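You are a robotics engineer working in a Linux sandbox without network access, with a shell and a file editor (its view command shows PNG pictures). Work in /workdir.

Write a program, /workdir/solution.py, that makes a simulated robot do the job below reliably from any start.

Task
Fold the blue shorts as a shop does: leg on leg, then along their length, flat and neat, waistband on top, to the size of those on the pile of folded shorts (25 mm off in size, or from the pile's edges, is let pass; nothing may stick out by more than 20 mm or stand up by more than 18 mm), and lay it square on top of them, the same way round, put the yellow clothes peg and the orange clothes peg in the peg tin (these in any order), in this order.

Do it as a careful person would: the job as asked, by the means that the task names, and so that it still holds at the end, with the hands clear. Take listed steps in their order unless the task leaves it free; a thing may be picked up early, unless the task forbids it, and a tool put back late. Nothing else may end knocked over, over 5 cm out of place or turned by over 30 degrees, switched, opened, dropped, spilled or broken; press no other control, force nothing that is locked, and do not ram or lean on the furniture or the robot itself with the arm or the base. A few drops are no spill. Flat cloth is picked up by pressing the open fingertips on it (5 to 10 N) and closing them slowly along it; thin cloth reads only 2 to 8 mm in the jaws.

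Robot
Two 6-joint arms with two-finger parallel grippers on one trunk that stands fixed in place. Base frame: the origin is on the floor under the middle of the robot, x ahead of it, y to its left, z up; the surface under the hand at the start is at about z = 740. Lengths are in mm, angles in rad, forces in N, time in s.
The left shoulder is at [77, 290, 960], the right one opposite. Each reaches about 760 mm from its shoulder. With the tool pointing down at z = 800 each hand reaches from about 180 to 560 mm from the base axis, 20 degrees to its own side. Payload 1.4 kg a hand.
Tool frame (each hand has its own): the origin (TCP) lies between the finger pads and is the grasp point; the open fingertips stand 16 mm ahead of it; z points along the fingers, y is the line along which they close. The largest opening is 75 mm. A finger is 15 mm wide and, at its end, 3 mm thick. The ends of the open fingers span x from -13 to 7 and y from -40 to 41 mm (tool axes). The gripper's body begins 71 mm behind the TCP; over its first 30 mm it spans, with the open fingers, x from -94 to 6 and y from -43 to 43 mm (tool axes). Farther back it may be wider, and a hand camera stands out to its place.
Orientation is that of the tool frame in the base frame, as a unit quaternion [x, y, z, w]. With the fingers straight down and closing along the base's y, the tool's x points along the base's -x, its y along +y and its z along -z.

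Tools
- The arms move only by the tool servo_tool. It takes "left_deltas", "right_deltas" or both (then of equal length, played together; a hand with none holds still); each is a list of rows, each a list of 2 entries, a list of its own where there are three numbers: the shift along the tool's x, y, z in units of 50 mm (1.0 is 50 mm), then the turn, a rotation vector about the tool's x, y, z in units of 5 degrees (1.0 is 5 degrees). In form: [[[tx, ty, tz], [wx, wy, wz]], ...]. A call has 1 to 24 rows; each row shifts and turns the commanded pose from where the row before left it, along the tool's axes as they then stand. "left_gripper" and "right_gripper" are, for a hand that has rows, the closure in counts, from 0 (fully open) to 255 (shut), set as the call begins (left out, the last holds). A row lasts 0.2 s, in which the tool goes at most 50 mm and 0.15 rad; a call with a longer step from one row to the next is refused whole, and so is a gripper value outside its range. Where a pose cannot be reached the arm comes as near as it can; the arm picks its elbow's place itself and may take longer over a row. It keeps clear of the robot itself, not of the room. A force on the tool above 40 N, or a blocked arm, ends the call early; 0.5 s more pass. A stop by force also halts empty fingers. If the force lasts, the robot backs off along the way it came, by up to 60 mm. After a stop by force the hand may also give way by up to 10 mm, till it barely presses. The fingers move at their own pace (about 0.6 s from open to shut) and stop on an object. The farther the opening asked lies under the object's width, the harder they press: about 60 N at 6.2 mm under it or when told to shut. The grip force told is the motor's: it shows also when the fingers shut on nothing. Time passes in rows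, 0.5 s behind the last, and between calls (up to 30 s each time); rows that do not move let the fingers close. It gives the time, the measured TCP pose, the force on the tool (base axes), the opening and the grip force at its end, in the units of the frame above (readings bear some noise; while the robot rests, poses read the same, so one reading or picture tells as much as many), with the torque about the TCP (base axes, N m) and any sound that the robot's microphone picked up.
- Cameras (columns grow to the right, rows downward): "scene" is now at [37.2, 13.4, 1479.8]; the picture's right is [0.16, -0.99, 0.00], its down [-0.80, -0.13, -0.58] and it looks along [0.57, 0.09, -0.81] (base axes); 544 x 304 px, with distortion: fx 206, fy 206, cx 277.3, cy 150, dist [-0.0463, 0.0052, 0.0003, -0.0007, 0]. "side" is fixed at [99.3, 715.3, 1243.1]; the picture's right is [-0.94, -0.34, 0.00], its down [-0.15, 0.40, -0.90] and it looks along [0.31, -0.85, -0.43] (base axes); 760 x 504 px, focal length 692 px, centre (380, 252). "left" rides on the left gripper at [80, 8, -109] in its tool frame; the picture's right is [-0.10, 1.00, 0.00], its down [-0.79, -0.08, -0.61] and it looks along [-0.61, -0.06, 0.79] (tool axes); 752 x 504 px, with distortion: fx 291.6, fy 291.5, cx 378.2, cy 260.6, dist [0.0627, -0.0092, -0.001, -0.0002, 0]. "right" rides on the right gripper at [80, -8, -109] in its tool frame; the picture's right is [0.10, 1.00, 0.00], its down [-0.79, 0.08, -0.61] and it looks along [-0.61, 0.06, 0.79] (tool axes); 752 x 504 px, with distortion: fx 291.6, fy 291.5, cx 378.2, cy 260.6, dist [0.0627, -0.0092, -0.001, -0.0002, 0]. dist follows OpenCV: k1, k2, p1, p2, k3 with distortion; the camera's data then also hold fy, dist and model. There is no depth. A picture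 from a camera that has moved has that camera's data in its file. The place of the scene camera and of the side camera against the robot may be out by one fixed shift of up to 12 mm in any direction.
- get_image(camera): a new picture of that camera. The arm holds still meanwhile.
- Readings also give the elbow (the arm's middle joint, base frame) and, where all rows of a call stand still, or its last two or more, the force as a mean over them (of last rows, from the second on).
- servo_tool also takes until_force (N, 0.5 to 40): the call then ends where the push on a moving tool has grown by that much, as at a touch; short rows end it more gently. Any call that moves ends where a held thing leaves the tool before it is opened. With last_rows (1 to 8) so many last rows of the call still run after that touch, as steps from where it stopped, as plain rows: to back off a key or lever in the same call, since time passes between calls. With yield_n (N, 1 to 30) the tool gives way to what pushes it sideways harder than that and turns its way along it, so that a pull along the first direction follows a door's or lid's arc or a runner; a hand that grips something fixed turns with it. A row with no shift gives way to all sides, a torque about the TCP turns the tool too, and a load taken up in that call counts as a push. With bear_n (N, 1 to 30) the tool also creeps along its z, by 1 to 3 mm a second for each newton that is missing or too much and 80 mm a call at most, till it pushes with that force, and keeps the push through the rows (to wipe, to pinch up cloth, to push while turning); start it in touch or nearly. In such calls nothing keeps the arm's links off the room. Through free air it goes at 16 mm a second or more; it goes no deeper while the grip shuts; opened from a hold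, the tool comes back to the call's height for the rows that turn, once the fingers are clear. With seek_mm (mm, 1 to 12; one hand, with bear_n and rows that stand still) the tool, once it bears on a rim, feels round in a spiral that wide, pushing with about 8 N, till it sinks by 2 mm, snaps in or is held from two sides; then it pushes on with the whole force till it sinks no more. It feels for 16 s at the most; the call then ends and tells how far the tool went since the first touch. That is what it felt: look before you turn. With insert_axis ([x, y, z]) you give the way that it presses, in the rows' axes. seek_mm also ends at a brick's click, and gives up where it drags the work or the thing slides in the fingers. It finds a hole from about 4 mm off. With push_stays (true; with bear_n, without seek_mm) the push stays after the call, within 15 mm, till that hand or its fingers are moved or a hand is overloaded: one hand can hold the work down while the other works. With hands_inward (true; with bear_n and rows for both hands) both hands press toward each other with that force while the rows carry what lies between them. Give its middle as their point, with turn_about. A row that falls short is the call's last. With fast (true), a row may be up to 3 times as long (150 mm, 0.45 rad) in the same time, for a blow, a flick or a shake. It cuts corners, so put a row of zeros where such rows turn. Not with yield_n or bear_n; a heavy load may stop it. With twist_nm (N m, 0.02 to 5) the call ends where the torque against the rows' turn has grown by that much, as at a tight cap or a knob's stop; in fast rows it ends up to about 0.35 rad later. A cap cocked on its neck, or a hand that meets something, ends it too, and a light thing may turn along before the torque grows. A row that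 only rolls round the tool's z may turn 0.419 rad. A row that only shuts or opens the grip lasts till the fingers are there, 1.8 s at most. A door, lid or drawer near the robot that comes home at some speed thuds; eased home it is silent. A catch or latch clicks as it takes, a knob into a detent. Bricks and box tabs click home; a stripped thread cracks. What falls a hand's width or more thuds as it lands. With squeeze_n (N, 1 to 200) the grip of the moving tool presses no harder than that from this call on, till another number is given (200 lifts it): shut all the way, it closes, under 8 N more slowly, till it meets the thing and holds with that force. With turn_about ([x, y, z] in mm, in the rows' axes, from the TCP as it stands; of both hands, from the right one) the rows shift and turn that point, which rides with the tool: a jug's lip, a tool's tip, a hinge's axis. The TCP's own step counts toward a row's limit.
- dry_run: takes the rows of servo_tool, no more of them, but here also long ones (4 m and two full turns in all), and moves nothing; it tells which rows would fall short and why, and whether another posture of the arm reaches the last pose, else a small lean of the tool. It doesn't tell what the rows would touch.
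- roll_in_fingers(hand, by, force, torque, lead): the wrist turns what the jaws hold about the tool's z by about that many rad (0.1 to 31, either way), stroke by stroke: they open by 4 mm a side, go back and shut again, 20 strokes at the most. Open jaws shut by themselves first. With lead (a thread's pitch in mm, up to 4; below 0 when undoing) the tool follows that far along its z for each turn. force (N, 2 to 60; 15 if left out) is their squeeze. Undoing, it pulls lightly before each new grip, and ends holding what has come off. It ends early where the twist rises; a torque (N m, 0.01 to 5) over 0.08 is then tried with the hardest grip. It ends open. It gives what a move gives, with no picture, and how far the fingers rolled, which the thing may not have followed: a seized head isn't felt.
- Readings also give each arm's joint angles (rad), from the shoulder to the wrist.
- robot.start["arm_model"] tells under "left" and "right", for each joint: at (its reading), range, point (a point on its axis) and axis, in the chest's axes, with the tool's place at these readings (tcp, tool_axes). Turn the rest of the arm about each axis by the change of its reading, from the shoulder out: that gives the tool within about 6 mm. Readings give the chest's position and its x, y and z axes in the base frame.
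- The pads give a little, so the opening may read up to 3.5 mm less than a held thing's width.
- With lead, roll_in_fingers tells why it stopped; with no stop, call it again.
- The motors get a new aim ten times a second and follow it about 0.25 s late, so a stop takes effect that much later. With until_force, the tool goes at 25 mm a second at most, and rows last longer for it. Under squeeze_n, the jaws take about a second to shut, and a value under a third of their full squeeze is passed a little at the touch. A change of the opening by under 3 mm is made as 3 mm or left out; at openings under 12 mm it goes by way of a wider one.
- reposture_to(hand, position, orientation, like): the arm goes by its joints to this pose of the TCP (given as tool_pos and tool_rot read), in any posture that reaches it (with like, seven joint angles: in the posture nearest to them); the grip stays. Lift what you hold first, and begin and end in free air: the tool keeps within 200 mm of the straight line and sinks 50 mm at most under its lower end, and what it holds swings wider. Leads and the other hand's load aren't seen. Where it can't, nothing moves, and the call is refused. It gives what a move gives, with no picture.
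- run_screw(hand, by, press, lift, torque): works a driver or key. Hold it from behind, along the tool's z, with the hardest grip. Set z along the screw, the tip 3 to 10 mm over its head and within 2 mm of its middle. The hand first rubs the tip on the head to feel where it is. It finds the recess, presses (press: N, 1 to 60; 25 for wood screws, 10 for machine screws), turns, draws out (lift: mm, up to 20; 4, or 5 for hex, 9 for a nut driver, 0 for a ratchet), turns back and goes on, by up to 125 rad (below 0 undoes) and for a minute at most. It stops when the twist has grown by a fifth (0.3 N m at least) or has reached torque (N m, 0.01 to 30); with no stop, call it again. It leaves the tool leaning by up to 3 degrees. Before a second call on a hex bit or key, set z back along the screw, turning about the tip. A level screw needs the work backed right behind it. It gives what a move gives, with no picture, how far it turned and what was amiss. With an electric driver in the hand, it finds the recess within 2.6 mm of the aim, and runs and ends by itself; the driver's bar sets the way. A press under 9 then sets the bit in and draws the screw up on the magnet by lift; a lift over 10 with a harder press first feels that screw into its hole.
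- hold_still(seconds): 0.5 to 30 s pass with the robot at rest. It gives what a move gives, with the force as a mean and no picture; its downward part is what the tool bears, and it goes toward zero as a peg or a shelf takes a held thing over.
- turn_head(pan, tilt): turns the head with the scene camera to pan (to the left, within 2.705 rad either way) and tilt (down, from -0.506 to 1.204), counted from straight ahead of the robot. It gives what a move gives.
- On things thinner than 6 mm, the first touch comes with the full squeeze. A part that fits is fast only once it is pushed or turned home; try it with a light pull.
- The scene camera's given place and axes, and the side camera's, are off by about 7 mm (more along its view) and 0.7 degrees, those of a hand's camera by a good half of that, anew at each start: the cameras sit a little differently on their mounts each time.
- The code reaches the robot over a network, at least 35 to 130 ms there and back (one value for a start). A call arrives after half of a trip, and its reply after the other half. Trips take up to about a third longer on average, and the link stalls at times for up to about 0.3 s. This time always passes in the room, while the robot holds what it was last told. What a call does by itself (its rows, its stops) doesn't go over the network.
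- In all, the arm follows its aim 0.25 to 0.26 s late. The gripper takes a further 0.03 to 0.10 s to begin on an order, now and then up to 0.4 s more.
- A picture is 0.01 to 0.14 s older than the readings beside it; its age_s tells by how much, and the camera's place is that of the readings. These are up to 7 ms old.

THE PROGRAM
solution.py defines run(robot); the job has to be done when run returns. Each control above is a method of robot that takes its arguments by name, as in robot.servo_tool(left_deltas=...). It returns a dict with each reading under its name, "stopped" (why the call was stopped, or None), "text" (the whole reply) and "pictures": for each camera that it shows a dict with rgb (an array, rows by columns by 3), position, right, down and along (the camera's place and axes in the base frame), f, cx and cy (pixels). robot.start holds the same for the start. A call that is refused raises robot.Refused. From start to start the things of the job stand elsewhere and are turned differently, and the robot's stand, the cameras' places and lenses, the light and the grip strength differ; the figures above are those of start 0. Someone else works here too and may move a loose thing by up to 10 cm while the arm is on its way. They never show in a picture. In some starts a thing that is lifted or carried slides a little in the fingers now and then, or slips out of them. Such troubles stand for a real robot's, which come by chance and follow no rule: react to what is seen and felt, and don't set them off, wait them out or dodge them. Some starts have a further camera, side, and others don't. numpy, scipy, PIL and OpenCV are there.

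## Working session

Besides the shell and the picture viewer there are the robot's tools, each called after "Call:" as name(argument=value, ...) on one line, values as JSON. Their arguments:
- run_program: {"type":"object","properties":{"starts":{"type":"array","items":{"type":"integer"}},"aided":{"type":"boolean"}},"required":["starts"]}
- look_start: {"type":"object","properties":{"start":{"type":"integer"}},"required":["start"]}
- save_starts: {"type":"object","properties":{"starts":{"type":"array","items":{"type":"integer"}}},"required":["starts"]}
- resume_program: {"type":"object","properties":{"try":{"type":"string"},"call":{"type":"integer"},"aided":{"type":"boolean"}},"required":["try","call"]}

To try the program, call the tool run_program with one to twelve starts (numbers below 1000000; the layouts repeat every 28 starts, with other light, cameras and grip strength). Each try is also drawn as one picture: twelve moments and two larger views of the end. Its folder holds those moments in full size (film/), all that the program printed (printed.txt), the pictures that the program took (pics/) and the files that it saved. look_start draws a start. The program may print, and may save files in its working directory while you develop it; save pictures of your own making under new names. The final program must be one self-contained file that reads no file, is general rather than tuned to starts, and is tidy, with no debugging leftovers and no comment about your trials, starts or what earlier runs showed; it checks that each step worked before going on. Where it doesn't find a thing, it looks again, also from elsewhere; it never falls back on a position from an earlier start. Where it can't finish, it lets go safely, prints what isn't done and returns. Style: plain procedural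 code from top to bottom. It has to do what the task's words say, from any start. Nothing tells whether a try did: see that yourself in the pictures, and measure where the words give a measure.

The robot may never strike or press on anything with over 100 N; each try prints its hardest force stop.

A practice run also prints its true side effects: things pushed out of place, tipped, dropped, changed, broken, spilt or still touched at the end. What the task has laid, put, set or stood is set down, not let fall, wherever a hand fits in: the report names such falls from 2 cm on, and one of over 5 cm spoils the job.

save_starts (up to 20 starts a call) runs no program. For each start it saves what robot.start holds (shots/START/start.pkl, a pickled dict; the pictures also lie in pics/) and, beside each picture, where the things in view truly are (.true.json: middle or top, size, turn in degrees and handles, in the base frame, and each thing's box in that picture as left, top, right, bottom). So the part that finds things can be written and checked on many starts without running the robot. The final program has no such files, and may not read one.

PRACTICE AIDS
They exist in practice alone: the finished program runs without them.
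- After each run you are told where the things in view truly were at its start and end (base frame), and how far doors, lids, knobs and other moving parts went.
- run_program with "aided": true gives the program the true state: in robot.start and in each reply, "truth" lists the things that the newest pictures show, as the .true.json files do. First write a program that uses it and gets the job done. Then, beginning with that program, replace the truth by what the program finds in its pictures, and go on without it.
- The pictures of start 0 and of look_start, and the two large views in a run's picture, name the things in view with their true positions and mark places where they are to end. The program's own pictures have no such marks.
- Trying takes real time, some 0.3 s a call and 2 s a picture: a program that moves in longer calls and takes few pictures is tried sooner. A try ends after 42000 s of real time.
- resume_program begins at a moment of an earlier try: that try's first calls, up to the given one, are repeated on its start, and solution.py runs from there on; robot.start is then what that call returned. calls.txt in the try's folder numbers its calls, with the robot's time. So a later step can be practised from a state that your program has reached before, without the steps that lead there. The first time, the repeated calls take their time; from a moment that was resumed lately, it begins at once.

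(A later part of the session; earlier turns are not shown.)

Call:
run_program(starts=[36,38,39,48,53,54,24,336,31,32,2,16], aided=true)

```text
start 36: the program ran to its end; ended at 135 s after 123 calls; force stops 0; side effects: none; picture: runs/015_start36/film.png
truly, at the start (base frame, mm): blue shorts middle [403.0, 210.0, 743.0], its own corners (two of the hem, then the upper outer ends) [[165.0, -107.0, 746.0], [165.0, 527.0, 746.0], [645.0, 408.0, 747.0], [644.0, 15.0, 750.0]], the middle of its top edge [645.0, 210.0, 743.0], 100% lying open; yellow clothes peg middle [211.0, -161.0, 748.0], turned 6.0 degrees; peg tin top [229.0, -360.0, 744.0], turned -89.0 degrees; orange clothes peg middle [258.0, -270.0, 748.0], turned 8.0 degrees; peg tin middle [229.0, -360.0, 765.0], turned -89.0 degrees; folded red shorts middle [482.0, -279.0, 764.0], turned -91.0 degrees; folded beige shorts middle [476.0, -274.0, 748.0], turned -94.0 degrees; red stopper middle [293.0, -495.0, 785.0], turned -90.0 degrees; green stopper middle [345.0, -495.0, 785.0], turned -90.0 degrees; mustard lid middle [406.0, -495.0, 774.0], turned -90.0 degrees; cruet post middle [465.0, -495.0, 806.0], turned -90.0 degrees; mustard pot middle [285.0, -605.0, 762.0], turned -90.0 degrees
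truly, at the end (base frame, mm): blue shorts middle [484.0, -252.0, 782.0], its own corners (two of the hem, then the upper outer ends) [[557.0, -436.0, 784.0], [540.0, -424.0, 773.0], [633.0, -295.0, 788.0], [638.0, -306.0, 770.0]], the middle of its top edge [629.0, -114.0, 785.0], 31% lying open; yellow clothes peg middle [205.0, -379.0, 779.0], turned 6.0 degrees; peg tin top [229.0, -367.0, 744.0], turned -94.0 degrees; orange clothes peg middle [234.0, -354.0, 753.0], turned -7.0 degrees; red stopper middle [293.0, -495.0, 785.0], turned -90.0 degrees; green stopper middle [345.0, -495.0, 785.0], turned -90.0 degrees; mustard pot middle [285.0, -605.0, 762.0], turned -90.0 degrees; mustard lid middle [406.0, -495.0, 774.0], turned -90.0 degrees; blue liner middle [285.0, -685.0, 767.0], turned -90.0 degrees; peg tin middle [229.0, -367.0, 765.0], turned -94.0 degrees; cruet post middle [465.0, -495.0, 806.0], turned -90.0 degrees; gallery plate middle [425.0, -632.0, 748.0], turned -90.0 degrees; cruet base middle [400.0, -840.0, 768.0], turned -90.0 degrees; folded red shorts middle [482.0, -279.0, 764.0], turned -91.0 degrees

start 38: the program ran to its end; ended at 142 s after 129 calls; force stops 0; side effects: none; picture: runs/015_start38/film.png
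truly, at the start (base frame, mm): blue shorts middle [553.0, 160.0, 743.0], its own corners (two of the hem, then the upper outer ends) [[315.0, -157.0, 746.0], [315.0, 477.0, 746.0], [795.0, 358.0, 747.0], [794.0, -35.0, 750.0]], the middle of its top edge [795.0, 160.0, 743.0], 100% lying open; yellow clothes peg middle [377.0, -183.0, 748.0], turned 7.0 degrees; peg tin top [443.0, -288.0, 744.0], turned -108.0 degrees; orange clothes peg middle [320.0, -256.0, 748.0], turned 3.0 degrees; peg tin middle [443.0, -288.0, 765.0], turned -108.0 degrees; red stopper middle [443.0, -545.0, 785.0], turned -90.0 degrees; green stopper middle [495.0, -545.0, 785.0], turned -90.0 degrees; folded red shorts middle [683.0, -305.0, 764.0], turned -87.0 degrees; folded beige shorts middle [677.0, -300.0, 748.0], turned -89.0 degrees; mustard lid middle [556.0, -545.0, 774.0], turned -90.0 degrees
truly, at the end (base frame, mm): blue shorts middle [611.0, -325.0, 790.0], its own corners (two of the hem, then the upper outer ends) [[621.0, -461.0, 750.0], [581.0, -452.0, 753.0], [619.0, -348.0, 773.0], [612.0, -357.0, 774.0]], the middle of its top edge [685.0, -200.0, 782.0], 20% lying open; yellow clothes peg middle [445.0, -303.0, 752.0], turned -7.0 degrees; peg tin top [444.0, -291.0, 744.0], turned -107.0 degrees; orange clothes peg middle [439.0, -273.0, 752.0], turned 3.0 degrees; red stopper middle [443.0, -545.0, 785.0], turned -90.0 degrees; mustard pot middle [435.0, -655.0, 762.0], turned -90.0 degrees; green stopper middle [495.0, -545.0, 785.0], turned -90.0 degrees; blue liner middle [435.0, -735.0, 767.0], turned -90.0 degrees; mustard lid middle [556.0, -545.0, 774.0], turned -90.0 degrees; peg tin middle [444.0, -291.0, 765.0], turned -107.0 degrees

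start 39: the program ran to its end; ended at 159 s after 140 calls; force stops 2, the hardest at 49 N; side effects: none; picture: runs/015_start39/film.png
truly, at the start (base frame, mm): blue shorts middle [553.0, 160.0, 743.0], its own corners (two of the hem, then the upper outer ends) [[315.0, -157.0, 746.0], [315.0, 477.0, 746.0], [795.0, 358.0, 747.0], [794.0, -35.0, 750.0]], the middle of its top edge [795.0, 160.0, 743.0], 100% lying open; yellow clothes peg middle [382.0, -192.0, 748.0], turned -15.0 degrees; peg tin top [405.0, -388.0, 744.0], turned -102.0 degrees; orange clothes peg middle [402.0, -269.0, 748.0], turned 25.0 degrees; peg tin middle [405.0, -388.0, 765.0], turned -102.0 degrees; red stopper middle [443.0, -545.0, 785.0], turned -90.0 degrees; green stopper middle [495.0, -545.0, 785.0], turned -90.0 degrees; folded red shorts middle [659.0, -338.0, 764.0], turned -93.0 degrees; folded beige shorts middle [653.0, -332.0, 748.0], turned -95.0 degrees; mustard lid middle [556.0, -545.0, 774.0], turned -90.0 degrees
truly, at the end (base frame, mm): blue shorts middle [595.0, -305.0, 777.0], its own corners (two of the hem, then the upper outer ends) [[585.0, -419.0, 772.0], [593.0, -415.0, 777.0], [734.0, -335.0, 794.0], [656.0, -304.0, 773.0]], the middle of its top edge [736.0, -176.0, 792.0], 28% lying open; yellow clothes peg middle [416.0, -421.0, 752.0], turned -2.0 degrees; peg tin top [414.0, -411.0, 744.0], turned -103.0 degrees; orange clothes peg middle [410.0, -400.0, 753.0], turned 1.0 degrees; red stopper middle [443.0, -545.0, 785.0], turned -90.0 degrees; peg tin middle [414.0, -411.0, 765.0], turned -103.0 degrees; green stopper middle [495.0, -545.0, 785.0], turned -90.0 degrees; mustard pot middle [435.0, -655.0, 762.0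], turned -90.0 degrees; blue liner middle [435.0, -735.0, 767.0], turned -90.0 degrees; mustard lid middle [556.0, -545.0, 774.0], turned -90.0 degrees; cruet post middle [615.0, -545.0, 806.0], turned -90.0 degrees

start 48: the program ran to its end; ended at 148 s after 128 calls; force stops 0; side effects: none; picture: runs/015_start48/film.png
truly, at the start (base frame, mm): blue shorts middle [503.0, 260.0, 743.0], its own corners (two of the hem, then the upper outer ends) [[265.0, -57.0, 746.0], [265.0, 577.0, 746.0], [745.0, 458.0, 747.0], [744.0, 65.0, 750.0]], the middle of its top edge [745.0, 260.0, 743.0], 100% lying open; yellow clothes peg middle [321.0, -96.0, 748.0], turned 6.0 degrees; peg tin top [335.0, -281.0, 744.0], turned -58.0 degrees; orange clothes peg middle [406.0, -152.0, 748.0], turned -1.0 degrees; peg tin middle [335.0, -281.0, 765.0], turned -58.0 degrees; red stopper middle [393.0, -445.0, 785.0], turned -90.0 degrees; green stopper middle [445.0, -445.0, 785.0], turned -90.0 degrees; mustard lid middle [506.0, -445.0, 774.0], turned -90.0 degrees; folded red shorts middle [662.0, -234.0, 764.0], turned -95.0 degrees; folded beige shorts middle [656.0, -228.0, 748.0], turned -97.0 degrees; cruet post middle [565.0, -445.0, 806.0], turned -90.0 degrees
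truly, at the end (base frame, mm): blue shorts middle [618.0, -222.0, 792.0], its own corners (two of the hem, then the upper outer ends) [[691.0, -397.0, 773.0], [663.0, -359.0, 786.0], [729.0, -273.0, 783.0], [708.0, -287.0, 775.0]], the middle of its top edge [717.0, -108.0, 774.0], 23% lying open; yellow clothes peg middle [335.0, -293.0, 752.0], turned -2.0 degrees; peg tin top [334.0, -282.0, 744.0], turned -59.0 degrees; orange clothes peg middle [331.0, -268.0, 753.0], turned 1.0 degrees; red stopper middle [393.0, -445.0, 785.0], turned -90.0 degrees; mustard pot middle [385.0, -555.0, 762.0], turned -90.0 degrees; blue liner middle [385.0, -635.0, 767.0], turned -90.0 degrees; green stopper middle [445.0, -445.0, 785.0], turned -90.0 degrees; peg tin middle [334.0, -282.0, 765.0], turned -59.0 degrees; mustard lid middle [506.0, -445.0, 774.0], turned -90.0 degrees; cruet post middle [565.0, -445.0, 806.0], turned -90.0 degrees; gallery plate middle [525.0, -582.0, 748.0], turned -90.0 degrees

start 53: the program ran to its end; ended at 122 s after 113 calls; force stops 0; side effects: none; picture: runs/015_start53/film.png
truly, at the start (base frame, mm): blue shorts middle [503.0, 310.0, 743.0], its own corners (two of the hem, then the upper outer ends) [[265.0, -7.0, 746.0], [265.0, 627.0, 746.0], [745.0, 508.0, 747.0], [744.0, 115.0, 750.0]], the middle of its top edge [745.0, 310.0, 743.0], 100% lying open; yellow clothes peg middle [426.0, -89.0, 748.0], turned -3.0 degrees; peg tin top [365.0, -240.0, 744.0], turned -115.0 degrees; orange clothes peg middle [291.0, -36.0, 748.0], turned 1.0 degrees; peg tin middle [365.0, -240.0, 765.0], turned -115.0 degrees; red stopper middle [393.0, -395.0, 785.0], turned -90.0 degrees; folded red shorts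 middle [630.0, -174.0, 764.0], turned -86.0 degrees; folded beige shorts middle [623.0, -169.0, 748.0], turned -89.0 degrees; green stopper middle [445.0, -395.0, 785.0], turned -90.0 degrees; mustard lid middle [506.0, -395.0, 774.0], turned -90.0 degrees; cruet post middle [565.0, -395.0, 806.0], turned -90.0 degrees
truly, at the end (base frame, mm): blue shorts middle [632.0, -165.0, 783.0], its own corners (two of the hem, then the upper outer ends) [[698.0, -343.0, 766.0], [656.0, -323.0, 773.0], [786.0, -200.0, 783.0], [796.0, -191.0, 763.0]], the middle of its top edge [762.0, -12.0, 794.0], 30% lying open; yellow clothes peg middle [363.0, -257.0, 752.0], turned -5.0 degrees; peg tin top [365.0, -240.0, 744.0], turned -116.0 degrees; orange clothes peg middle [369.0, -233.0, 752.0], turned -4.0 degrees; mustard pot middle [385.0, -505.0, 762.0], turned -90.0 degrees; blue liner middle [385.0, -585.0, 767.0], turned -90.0 degrees; red stopper middle [393.0, -395.0, 785.0], turned -90.0 degrees; green stopper middle [445.0, -395.0, 785.0], turned -90.0 degrees; mustard lid middle [506.0, -395.0, 774.0], turned -90.0 degrees; peg tin middle [365.0, -240.0, 765.0], turned -116.0 degrees; gallery plate middle [525.0, -532.0, 748.0], turned -90.0 degrees; cruet post middle [565.0, -395.0, 806.0], turned -90.0 degrees; cruet base middle [500.0, -740.0, 768.0], turned -90.0 degrees

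start 54: the program ran to its end; ended at 140 s after 127 calls; force stops 0; side effects: none; picture: runs/015_start54/film.png
truly, at the start (base frame, mm): blue shorts middle [553.0, 160.0, 743.0], its own corners (two of the hem, then the upper outer ends) [[315.0, -157.0, 746.0], [315.0, 477.0, 746.0], [795.0, 358.0, 747.0], [794.0, -35.0, 750.0]], the middle of its top edge [795.0, 160.0, 743.0], 100% lying open; yellow clothes peg middle [354.0, -192.0, 748.0], turned 18.0 degrees; peg tin top [383.0, -371.0, 744.0], turned -91.0 degrees; orange clothes peg middle [316.0, -262.0, 748.0], turned -164.0 degrees; peg tin middle [383.0, -371.0, 765.0], turned -91.0 degrees; folded red shorts middle [614.0, -321.0, 764.0], turned -91.0 degrees; red stopper middle [443.0, -545.0, 785.0], turned -90.0 degrees; folded beige shorts middle [608.0, -315.0, 748.0], turned -93.0 degrees; green stopper middle [495.0, -545.0, 785.0], turned -90.0 degrees; mustard lid middle [556.0, -545.0, 774.0], turned -90.0 degrees
truly, at the end (base frame, mm): blue shorts middle [591.0, -295.0, 787.0], its own corners (two of the hem, then the upper outer ends) [[630.0, -469.0, 773.0], [597.0, -453.0, 774.0], [738.0, -343.0, 783.0], [753.0, -320.0, 777.0]], the middle of its top edge [727.0, -148.0, 785.0], 28% lying open; yellow clothes peg middle [380.0, -388.0, 752.0], turned 8.0 degrees; peg tin top [379.0, -368.0, 744.0], turned -89.0 degrees; orange clothes peg middle [374.0, -358.0, 752.0], turned 177.0 degrees; red stopper middle [443.0, -545.0, 785.0], turned -90.0 degrees; peg tin middle [379.0, -368.0, 765.0], turned -89.0 degrees; green stopper middle [495.0, -545.0, 785.0], turned -90.0 degrees; mustard pot middle [435.0, -655.0, 762.0], turned -90.0 degrees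; blue liner middle [435.0, -735.0, 767.0], turned -90.0 degrees; mustard lid middle [556.0, -545.0, 774.0], turned -90.0 degrees

start 24: the program ran to its end; ended at 169 s after 146 calls; force stops 0; side effects: none; picture: runs/015_start24/film.png
truly, at the start (base frame, mm): blue shorts middle [503.0, 360.0, 743.0], its own corners (two of the hem, then the upper outer ends) [[265.0, 43.0, 746.0], [265.0, 677.0, 746.0], [745.0, 558.0, 747.0], [744.0, 165.0, 750.0]], the middle of its top edge [745.0, 360.0, 743.0], 100% lying open; yellow clothes peg middle [353.0, -9.0, 748.0], turned 8.0 degrees; peg tin top [398.0, -229.0, 744.0], turned -83.0 degrees; orange clothes peg middle [346.0, -113.0, 748.0], turned -15.0 degrees; mustard pot middle [385.0, -455.0, 762.0], turned -90.0 degrees; blue liner middle [385.0, -535.0, 767.0], turned -90.0 degrees; red stopper middle [393.0, -345.0, 785.0], turned -90.0 degrees; green stopper middle [445.0, -345.0, 785.0], turned -90.0 degrees; mustard lid middle [506.0, -345.0, 774.0], turned -90.0 degrees; gallery plate middle [525.0, -482.0, 748.0], turned -90.0 degrees; cruet post middle [565.0, -345.0, 806.0], turned -90.0 degrees; peg tin middle [398.0, -229.0, 765.0], turned -83.0 degrees; cruet base middle [500.0, -690.0, 768.0], turned -90.0 degrees; cruet set leaflet middle [768.0, -550.0, 873.0], turned -90.0 degrees; salt shaker middle [490.0, -845.0, 774.0], turned -90.0 degrees
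truly, at the end (base frame, mm): blue shorts middle [650.0, -105.0, 782.0], its own corners (two of the hem, then the upper outer ends) [[734.0, -273.0, 763.0], [702.0, -269.0, 773.0], [800.0, -152.0, 781.0], [813.0, -136.0, 759.0]], the middle of its top edge [786.0, 41.0, 792.0], 31% lying open; yellow clothes peg middle [399.0, -241.0, 752.0], turned -7.0 degrees; peg tin top [400.0, -230.0, 744.0], turned -84.0 degrees; orange clothes peg middle [402.0, -221.0, 753.0], turned -4.0 degrees; blue liner middle [385.0, -535.0, 767.0], turned -90.0 degrees; mustard pot middle [385.0, -455.0, 762.0], turned -90.0 degrees; red stopper middle [393.0, -345.0, 785.0], turned -90.0 degrees; green stopper middle [445.0, -345.0, 785.0], turned -90.0 degrees; mustard lid middle [506.0, -345.0, 774.0], turned -90.0 degrees; gallery plate middle [525.0, -482.0, 748.0], turned -90.0 degrees; cruet base middle [500.0, -690.0, 768.0], turned -90.0 degrees; peg tin middle [400.0, -230.0, 765.0], turned -84.0 degrees; cruet post middle [565.0, -345.0, 806.0], turned -90.0 degrees

start 336: the program ran to its end; ended at 113 s after 106 calls; force stops 0; side effects: none; picture: runs/015_start336/film.png
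truly, at the start (base frame, mm): blue shorts middle [503.0, 260.0, 743.0], its own corners (two of the hem, then the upper outer ends) [[265.0, -57.0, 746.0], [265.0, 577.0, 746.0], [745.0, 458.0, 747.0], [744.0, 65.0, 750.0]], the middle of its top edge [745.0, 260.0, 743.0], 100% lying open; yellow clothes peg middle [325.0, -98.0, 748.0], turned -11.0 degrees; peg tin top [324.0, -249.0, 744.0], turned -90.0 degrees; orange clothes peg middle [333.0, -160.0, 748.0], turned 8.0 degrees; peg tin middle [324.0, -249.0, 765.0], turned -90.0 degrees; folded red shorts middle [547.0, -245.0, 764.0], turned -89.0 degrees; folded beige shorts middle [540.0, -239.0, 748.0], turned -91.0 degrees; red stopper middle [393.0, -445.0, 785.0], turned -90.0 degrees; green stopper middle [445.0, -445.0, 785.0], turned -90.0 degrees; mustard lid middle [506.0, -445.0, 774.0], turned -90.0 degrees; cruet post middle [565.0, -445.0, 806.0], turned -90.0 degrees; mustard pot middle [385.0, -555.0, 762.0], turned -90.0 degrees
truly, at the end (base frame, mm): blue shorts middle [550.0, -232.0, 782.0], its own corners (two of the hem, then the upper outer ends) [[590.0, -408.0, 768.0], [555.0, -375.0, 773.0], [705.0, -270.0, 779.0], [713.0, -272.0, 759.0]], the middle of its top edge [686.0, -84.0, 780.0], 31% lying open; yellow clothes peg middle [324.0, -259.0, 752.0], turned 8.0 degrees; peg tin top [321.0, -245.0, 744.0], turned -89.0 degrees; orange clothes peg middle [316.0, -230.0, 752.0], turned 12.0 degrees; red stopper middle [393.0, -445.0, 785.0], turned -90.0 degrees; mustard pot middle [385.0, -555.0, 762.0], turned -90.0 degrees; blue liner middle [385.0, -635.0, 767.0], turned -90.0 degrees; green stopper middle [445.0, -445.0, 785.0], turned -90.0 degrees; mustard lid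 middle [506.0, -445.0, 774.0], turned -90.0 degrees; peg tin middle [321.0, -245.0, 765.0], turned -89.0 degrees; gallery plate middle [525.0, -582.0, 748.0], turned -90.0 degrees; cruet post middle [565.0, -445.0, 806.0], turned -90.0 degrees

start 31: the program ran to its end; ended at 120 s after 107 calls; force stops 0; side effects: none; picture: runs/015_start31/film.png
truly, at the start (base frame, mm): blue shorts middle [503.0, 210.0, 743.0], its own corners (two of the hem, then the upper outer ends) [[265.0, -107.0, 746.0], [265.0, 527.0, 746.0], [745.0, 408.0, 747.0], [744.0, 15.0, 750.0]], the middle of its top edge [745.0, 210.0, 743.0], 100% lying open; yellow clothes peg middle [245.0, -189.0, 748.0], turned 70.0 degrees; peg tin top [403.0, -329.0, 744.0], turned -86.0 degrees; orange clothes peg middle [386.0, -197.0, 748.0], turned 7.0 degrees; peg tin middle [403.0, -329.0, 765.0], turned -86.0 degrees; folded red shorts middle [640.0, -256.0, 764.0], turned -87.0 degrees; red stopper middle [393.0, -495.0, 785.0], turned -90.0 degrees; folded beige shorts middle [633.0, -250.0, 748.0], turned -90.0 degrees; green stopper middle [445.0, -495.0, 785.0], turned -90.0 degrees; mustard lid middle [506.0, -495.0, 774.0], turned -90.0 degrees; cruet post middle [565.0, -495.0, 806.0], turned -90.0 degrees
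truly, at the end (base frame, mm): blue shorts middle [631.0, -239.0, 785.0], its own corners (two of the hem, then the upper outer ends) [[688.0, -402.0, 774.0], [652.0, -394.0, 773.0], [778.0, -283.0, 787.0], [799.0, -263.0, 768.0]], the middle of its top edge [763.0, -92.0, 795.0], 30% lying open; yellow clothes peg middle [413.0, -343.0, 752.0], turned 1.0 degrees; peg tin top [414.0, -335.0, 744.0], turned -88.0 degrees; orange clothes peg middle [409.0, -321.0, 753.0], turned 5.0 degrees; red stopper middle [393.0, -495.0, 785.0], turned -90.0 degrees; green stopper middle [445.0, -495.0, 785.0], turned -90.0 degrees; mustard pot middle [385.0, -605.0, 762.0], turned -90.0 degrees; blue liner middle [385.0, -685.0, 767.0], turned -90.0 degrees; mustard lid middle [506.0, -495.0, 774.0], turned -90.0 degrees; peg tin middle [414.0, -335.0, 765.0], turned -88.0 degrees; cruet post middle [565.0, -495.0, 806.0], turned -90.0 degrees; gallery plate middle [525.0, -632.0, 748.0], turned -90.0 degrees

start 32: the program ran to its end; ended at 132 s after 140 calls; force stops 0; side effects: none; picture: runs/015_start32/film.png
truly, at the start (base frame, mm): blue shorts middle [453.0, 210.0, 743.0], its own corners (two of the hem, then the upper outer ends) [[215.0, -107.0, 746.0], [215.0, 527.0, 746.0], [695.0, 408.0, 747.0], [694.0, 15.0, 750.0]], the middle of its top edge [695.0, 210.0, 743.0], 100% lying open; yellow clothes peg middle [272.0, -158.0, 748.0], turned 1.0 degrees; peg tin top [261.0, -343.0, 744.0], turned -100.0 degrees; orange clothes peg middle [240.0, -222.0, 748.0], turned -7.0 degrees; peg tin middle [261.0, -343.0, 765.0], turned -100.0 degrees; folded red shorts middle [507.0, -280.0, 764.0], turned -92.0 degrees; folded beige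 shorts middle [501.0, -274.0, 748.0], turned -94.0 degrees; red stopper middle [343.0, -495.0, 785.0], turned -90.0 degrees; green stopper middle [395.0, -495.0, 785.0], turned -90.0 degrees; mustard lid middle [456.0, -495.0, 774.0], turned -90.0 degrees; cruet post middle [515.0, -495.0, 806.0], turned -90.0 degrees; mustard pot middle [335.0, -605.0, 762.0], turned -90.0 degrees
truly, at the end (base frame, mm): blue shorts middle [515.0, -266.0, 782.0], its own corners (two of the hem, then the upper outer ends) [[582.0, -443.0, 776.0], [573.0, -420.0, 770.0], [656.0, -334.0, 782.0], [666.0, -326.0, 760.0]], the middle of its top edge [670.0, -142.0, 789.0], 30% lying open; yellow clothes peg middle [261.0, -358.0, 752.0], turned 3.0 degrees; peg tin top [265.0, -348.0, 744.0], turned -103.0 degrees; orange clothes peg middle [240.0, -222.0, 748.0], turned -7.0 degrees; red stopper middle [343.0, -495.0, 785.0], turned -90.0 degrees; green stopper middle [395.0, -495.0, 785.0], turned -90.0 degrees; mustard pot middle [335.0, -605.0, 762.0], turned -90.0 degrees; peg tin middle [265.0, -348.0, 765.0], turned -103.0 degrees; blue liner middle [335.0, -685.0, 767.0], turned -90.0 degrees; mustard lid middle [456.0, -495.0, 774.0], turned -90.0 degrees; cruet post middle [515.0, -495.0, 806.0], turned -90.0 degrees; gallery plate middle [475.0, -632.0, 748.0], turned -90.0 degrees; folded red shorts middle [506.0, -280.0, 764.0], turned -92.0 degrees

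start 2: the program ran to its end; ended at 118 s after 112 calls; force stops 0; side effects: none; picture: runs/015_start2/film.png
truly, at the start (base frame, mm): blue shorts middle [503.0, 310.0, 743.0], its own corners (two of the hem, then the upper outer ends) [[265.0, -7.0, 746.0], [265.0, 627.0, 746.0], [745.0, 508.0, 747.0], [744.0, 115.0, 750.0]], the middle of its top edge [745.0, 310.0, 743.0], 100% lying open; yellow clothes peg middle [286.0, -30.0, 748.0], turned -8.0 degrees; peg tin top [351.0, -243.0, 744.0], turned -67.0 degrees; orange clothes peg middle [262.0, -114.0, 748.0], turned -134.0 degrees; peg tin middle [351.0, -243.0, 765.0], turned -67.0 degrees; folded red shorts middle [589.0, -171.0, 764.0], turned -85.0 degrees; folded beige shorts middle [583.0, -166.0, 748.0], turned -87.0 degrees; red stopper middle [393.0, -395.0, 785.0], turned -90.0 degrees; green stopper middle [445.0, -395.0, 785.0], turned -90.0 degrees; mustard lid middle [506.0, -395.0, 774.0], turned -90.0 degrees; cruet post middle [565.0, -395.0, 806.0], turned -90.0 degrees
truly, at the end (base frame, mm): blue shorts middle [589.0, -162.0, 782.0], its own corners (two of the hem, then the upper outer ends) [[655.0, -329.0, 777.0], [623.0, -309.0, 773.0], [744.0, -206.0, 780.0], [757.0, -191.0, 756.0]], the middle of its top edge [727.0, -14.0, 792.0], 31% lying open; yellow clothes peg middle [353.0, -254.0, 753.0], turned -5.0 degrees; peg tin top [357.0, -248.0, 744.0], turned -70.0 degrees; orange clothes peg middle [356.0, -231.0, 753.0], turned 179.0 degrees; blue liner middle [385.0, -585.0, 767.0], turned -90.0 degrees; mustard pot middle [385.0, -505.0, 762.0], turned -90.0 degrees; red stopper middle [393.0, -395.0, 785.0], turned -90.0 degrees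; green stopper middle [445.0, -395.0, 785.0], turned -90.0 degrees; mustard lid middle [506.0, -395.0, 774.0], turned -90.0 degrees; peg tin middle [357.0, -248.0, 765.0], turned -70.0 degrees; gallery plate middle [525.0, -532.0, 748.0], turned -90.0 degrees; cruet post middle [565.0, -395.0, 806.0], turned -90.0 degrees; cruet base middle [500.0, -740.0, 768.0], turned -90.0 degrees

start 16: the program ran to its end; ended at 148 s after 128 calls; force stops 0; side effects: none; picture: runs/015_start16/film.png
truly, at the start (base frame, mm): blue shorts middle [553.0, 210.0, 743.0], its own corners (two of the hem, then the upper outer ends) [[315.0, -107.0, 746.0], [315.0, 527.0, 746.0], [795.0, 408.0, 747.0], [794.0, 15.0, 750.0]], the middle of its top edge [795.0, 210.0, 743.0], 100% lying open; yellow clothes peg middle [346.0, -133.0, 748.0], turned -8.0 degrees; peg tin top [423.0, -335.0, 744.0], turned -122.0 degrees; orange clothes peg middle [451.0, -217.0, 748.0], turned 26.0 degrees; red stopper middle [443.0, -495.0, 785.0], turned -90.0 degrees; green stopper middle [495.0, -495.0, 785.0], turned -90.0 degrees; peg tin middle [423.0, -335.0, 765.0], turned -122.0 degrees; mustard pot middle [435.0, -605.0, 762.0], turned -90.0 degrees; blue liner middle [435.0, -685.0, 767.0], turned -90.0 degrees; mustard lid middle [556.0, -495.0, 774.0], turned -90.0 degrees; cruet post middle [615.0, -495.0, 806.0], turned -90.0 degrees
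truly, at the end (base frame, mm): blue shorts middle [636.0, -233.0, 785.0], its own corners (two of the hem, then the upper outer ends) [[644.0, -370.0, 773.0], [609.0, -349.0, 774.0], [771.0, -308.0, 795.0], [785.0, -305.0, 780.0]], the middle of its top edge [798.0, -120.0, 788.0], 28% lying open; yellow clothes peg middle [427.0, -344.0, 752.0], turned -1.0 degrees; peg tin top [425.0, -337.0, 744.0], turned -124.0 degrees; orange clothes peg middle [421.0, -321.0, 753.0], turned 0.0 degrees; red stopper middle [443.0, -495.0, 785.0], turned -90.0 degrees; mustard pot middle [435.0, -605.0, 762.0], turned -90.0 degrees; green stopper middle [495.0, -495.0, 785.0], turned -90.0 degrees; peg tin middle [425.0, -337.0, 765.0], turned -124.0 degrees; blue liner middle [435.0, -685.0, 767.0], turned -90.0 degrees; mustard lid middle [556.0, -495.0, 774.0], turned -90.0 degrees; cruet post middle [615.0, -495.0, 806.0], turned -90.0 degrees
```

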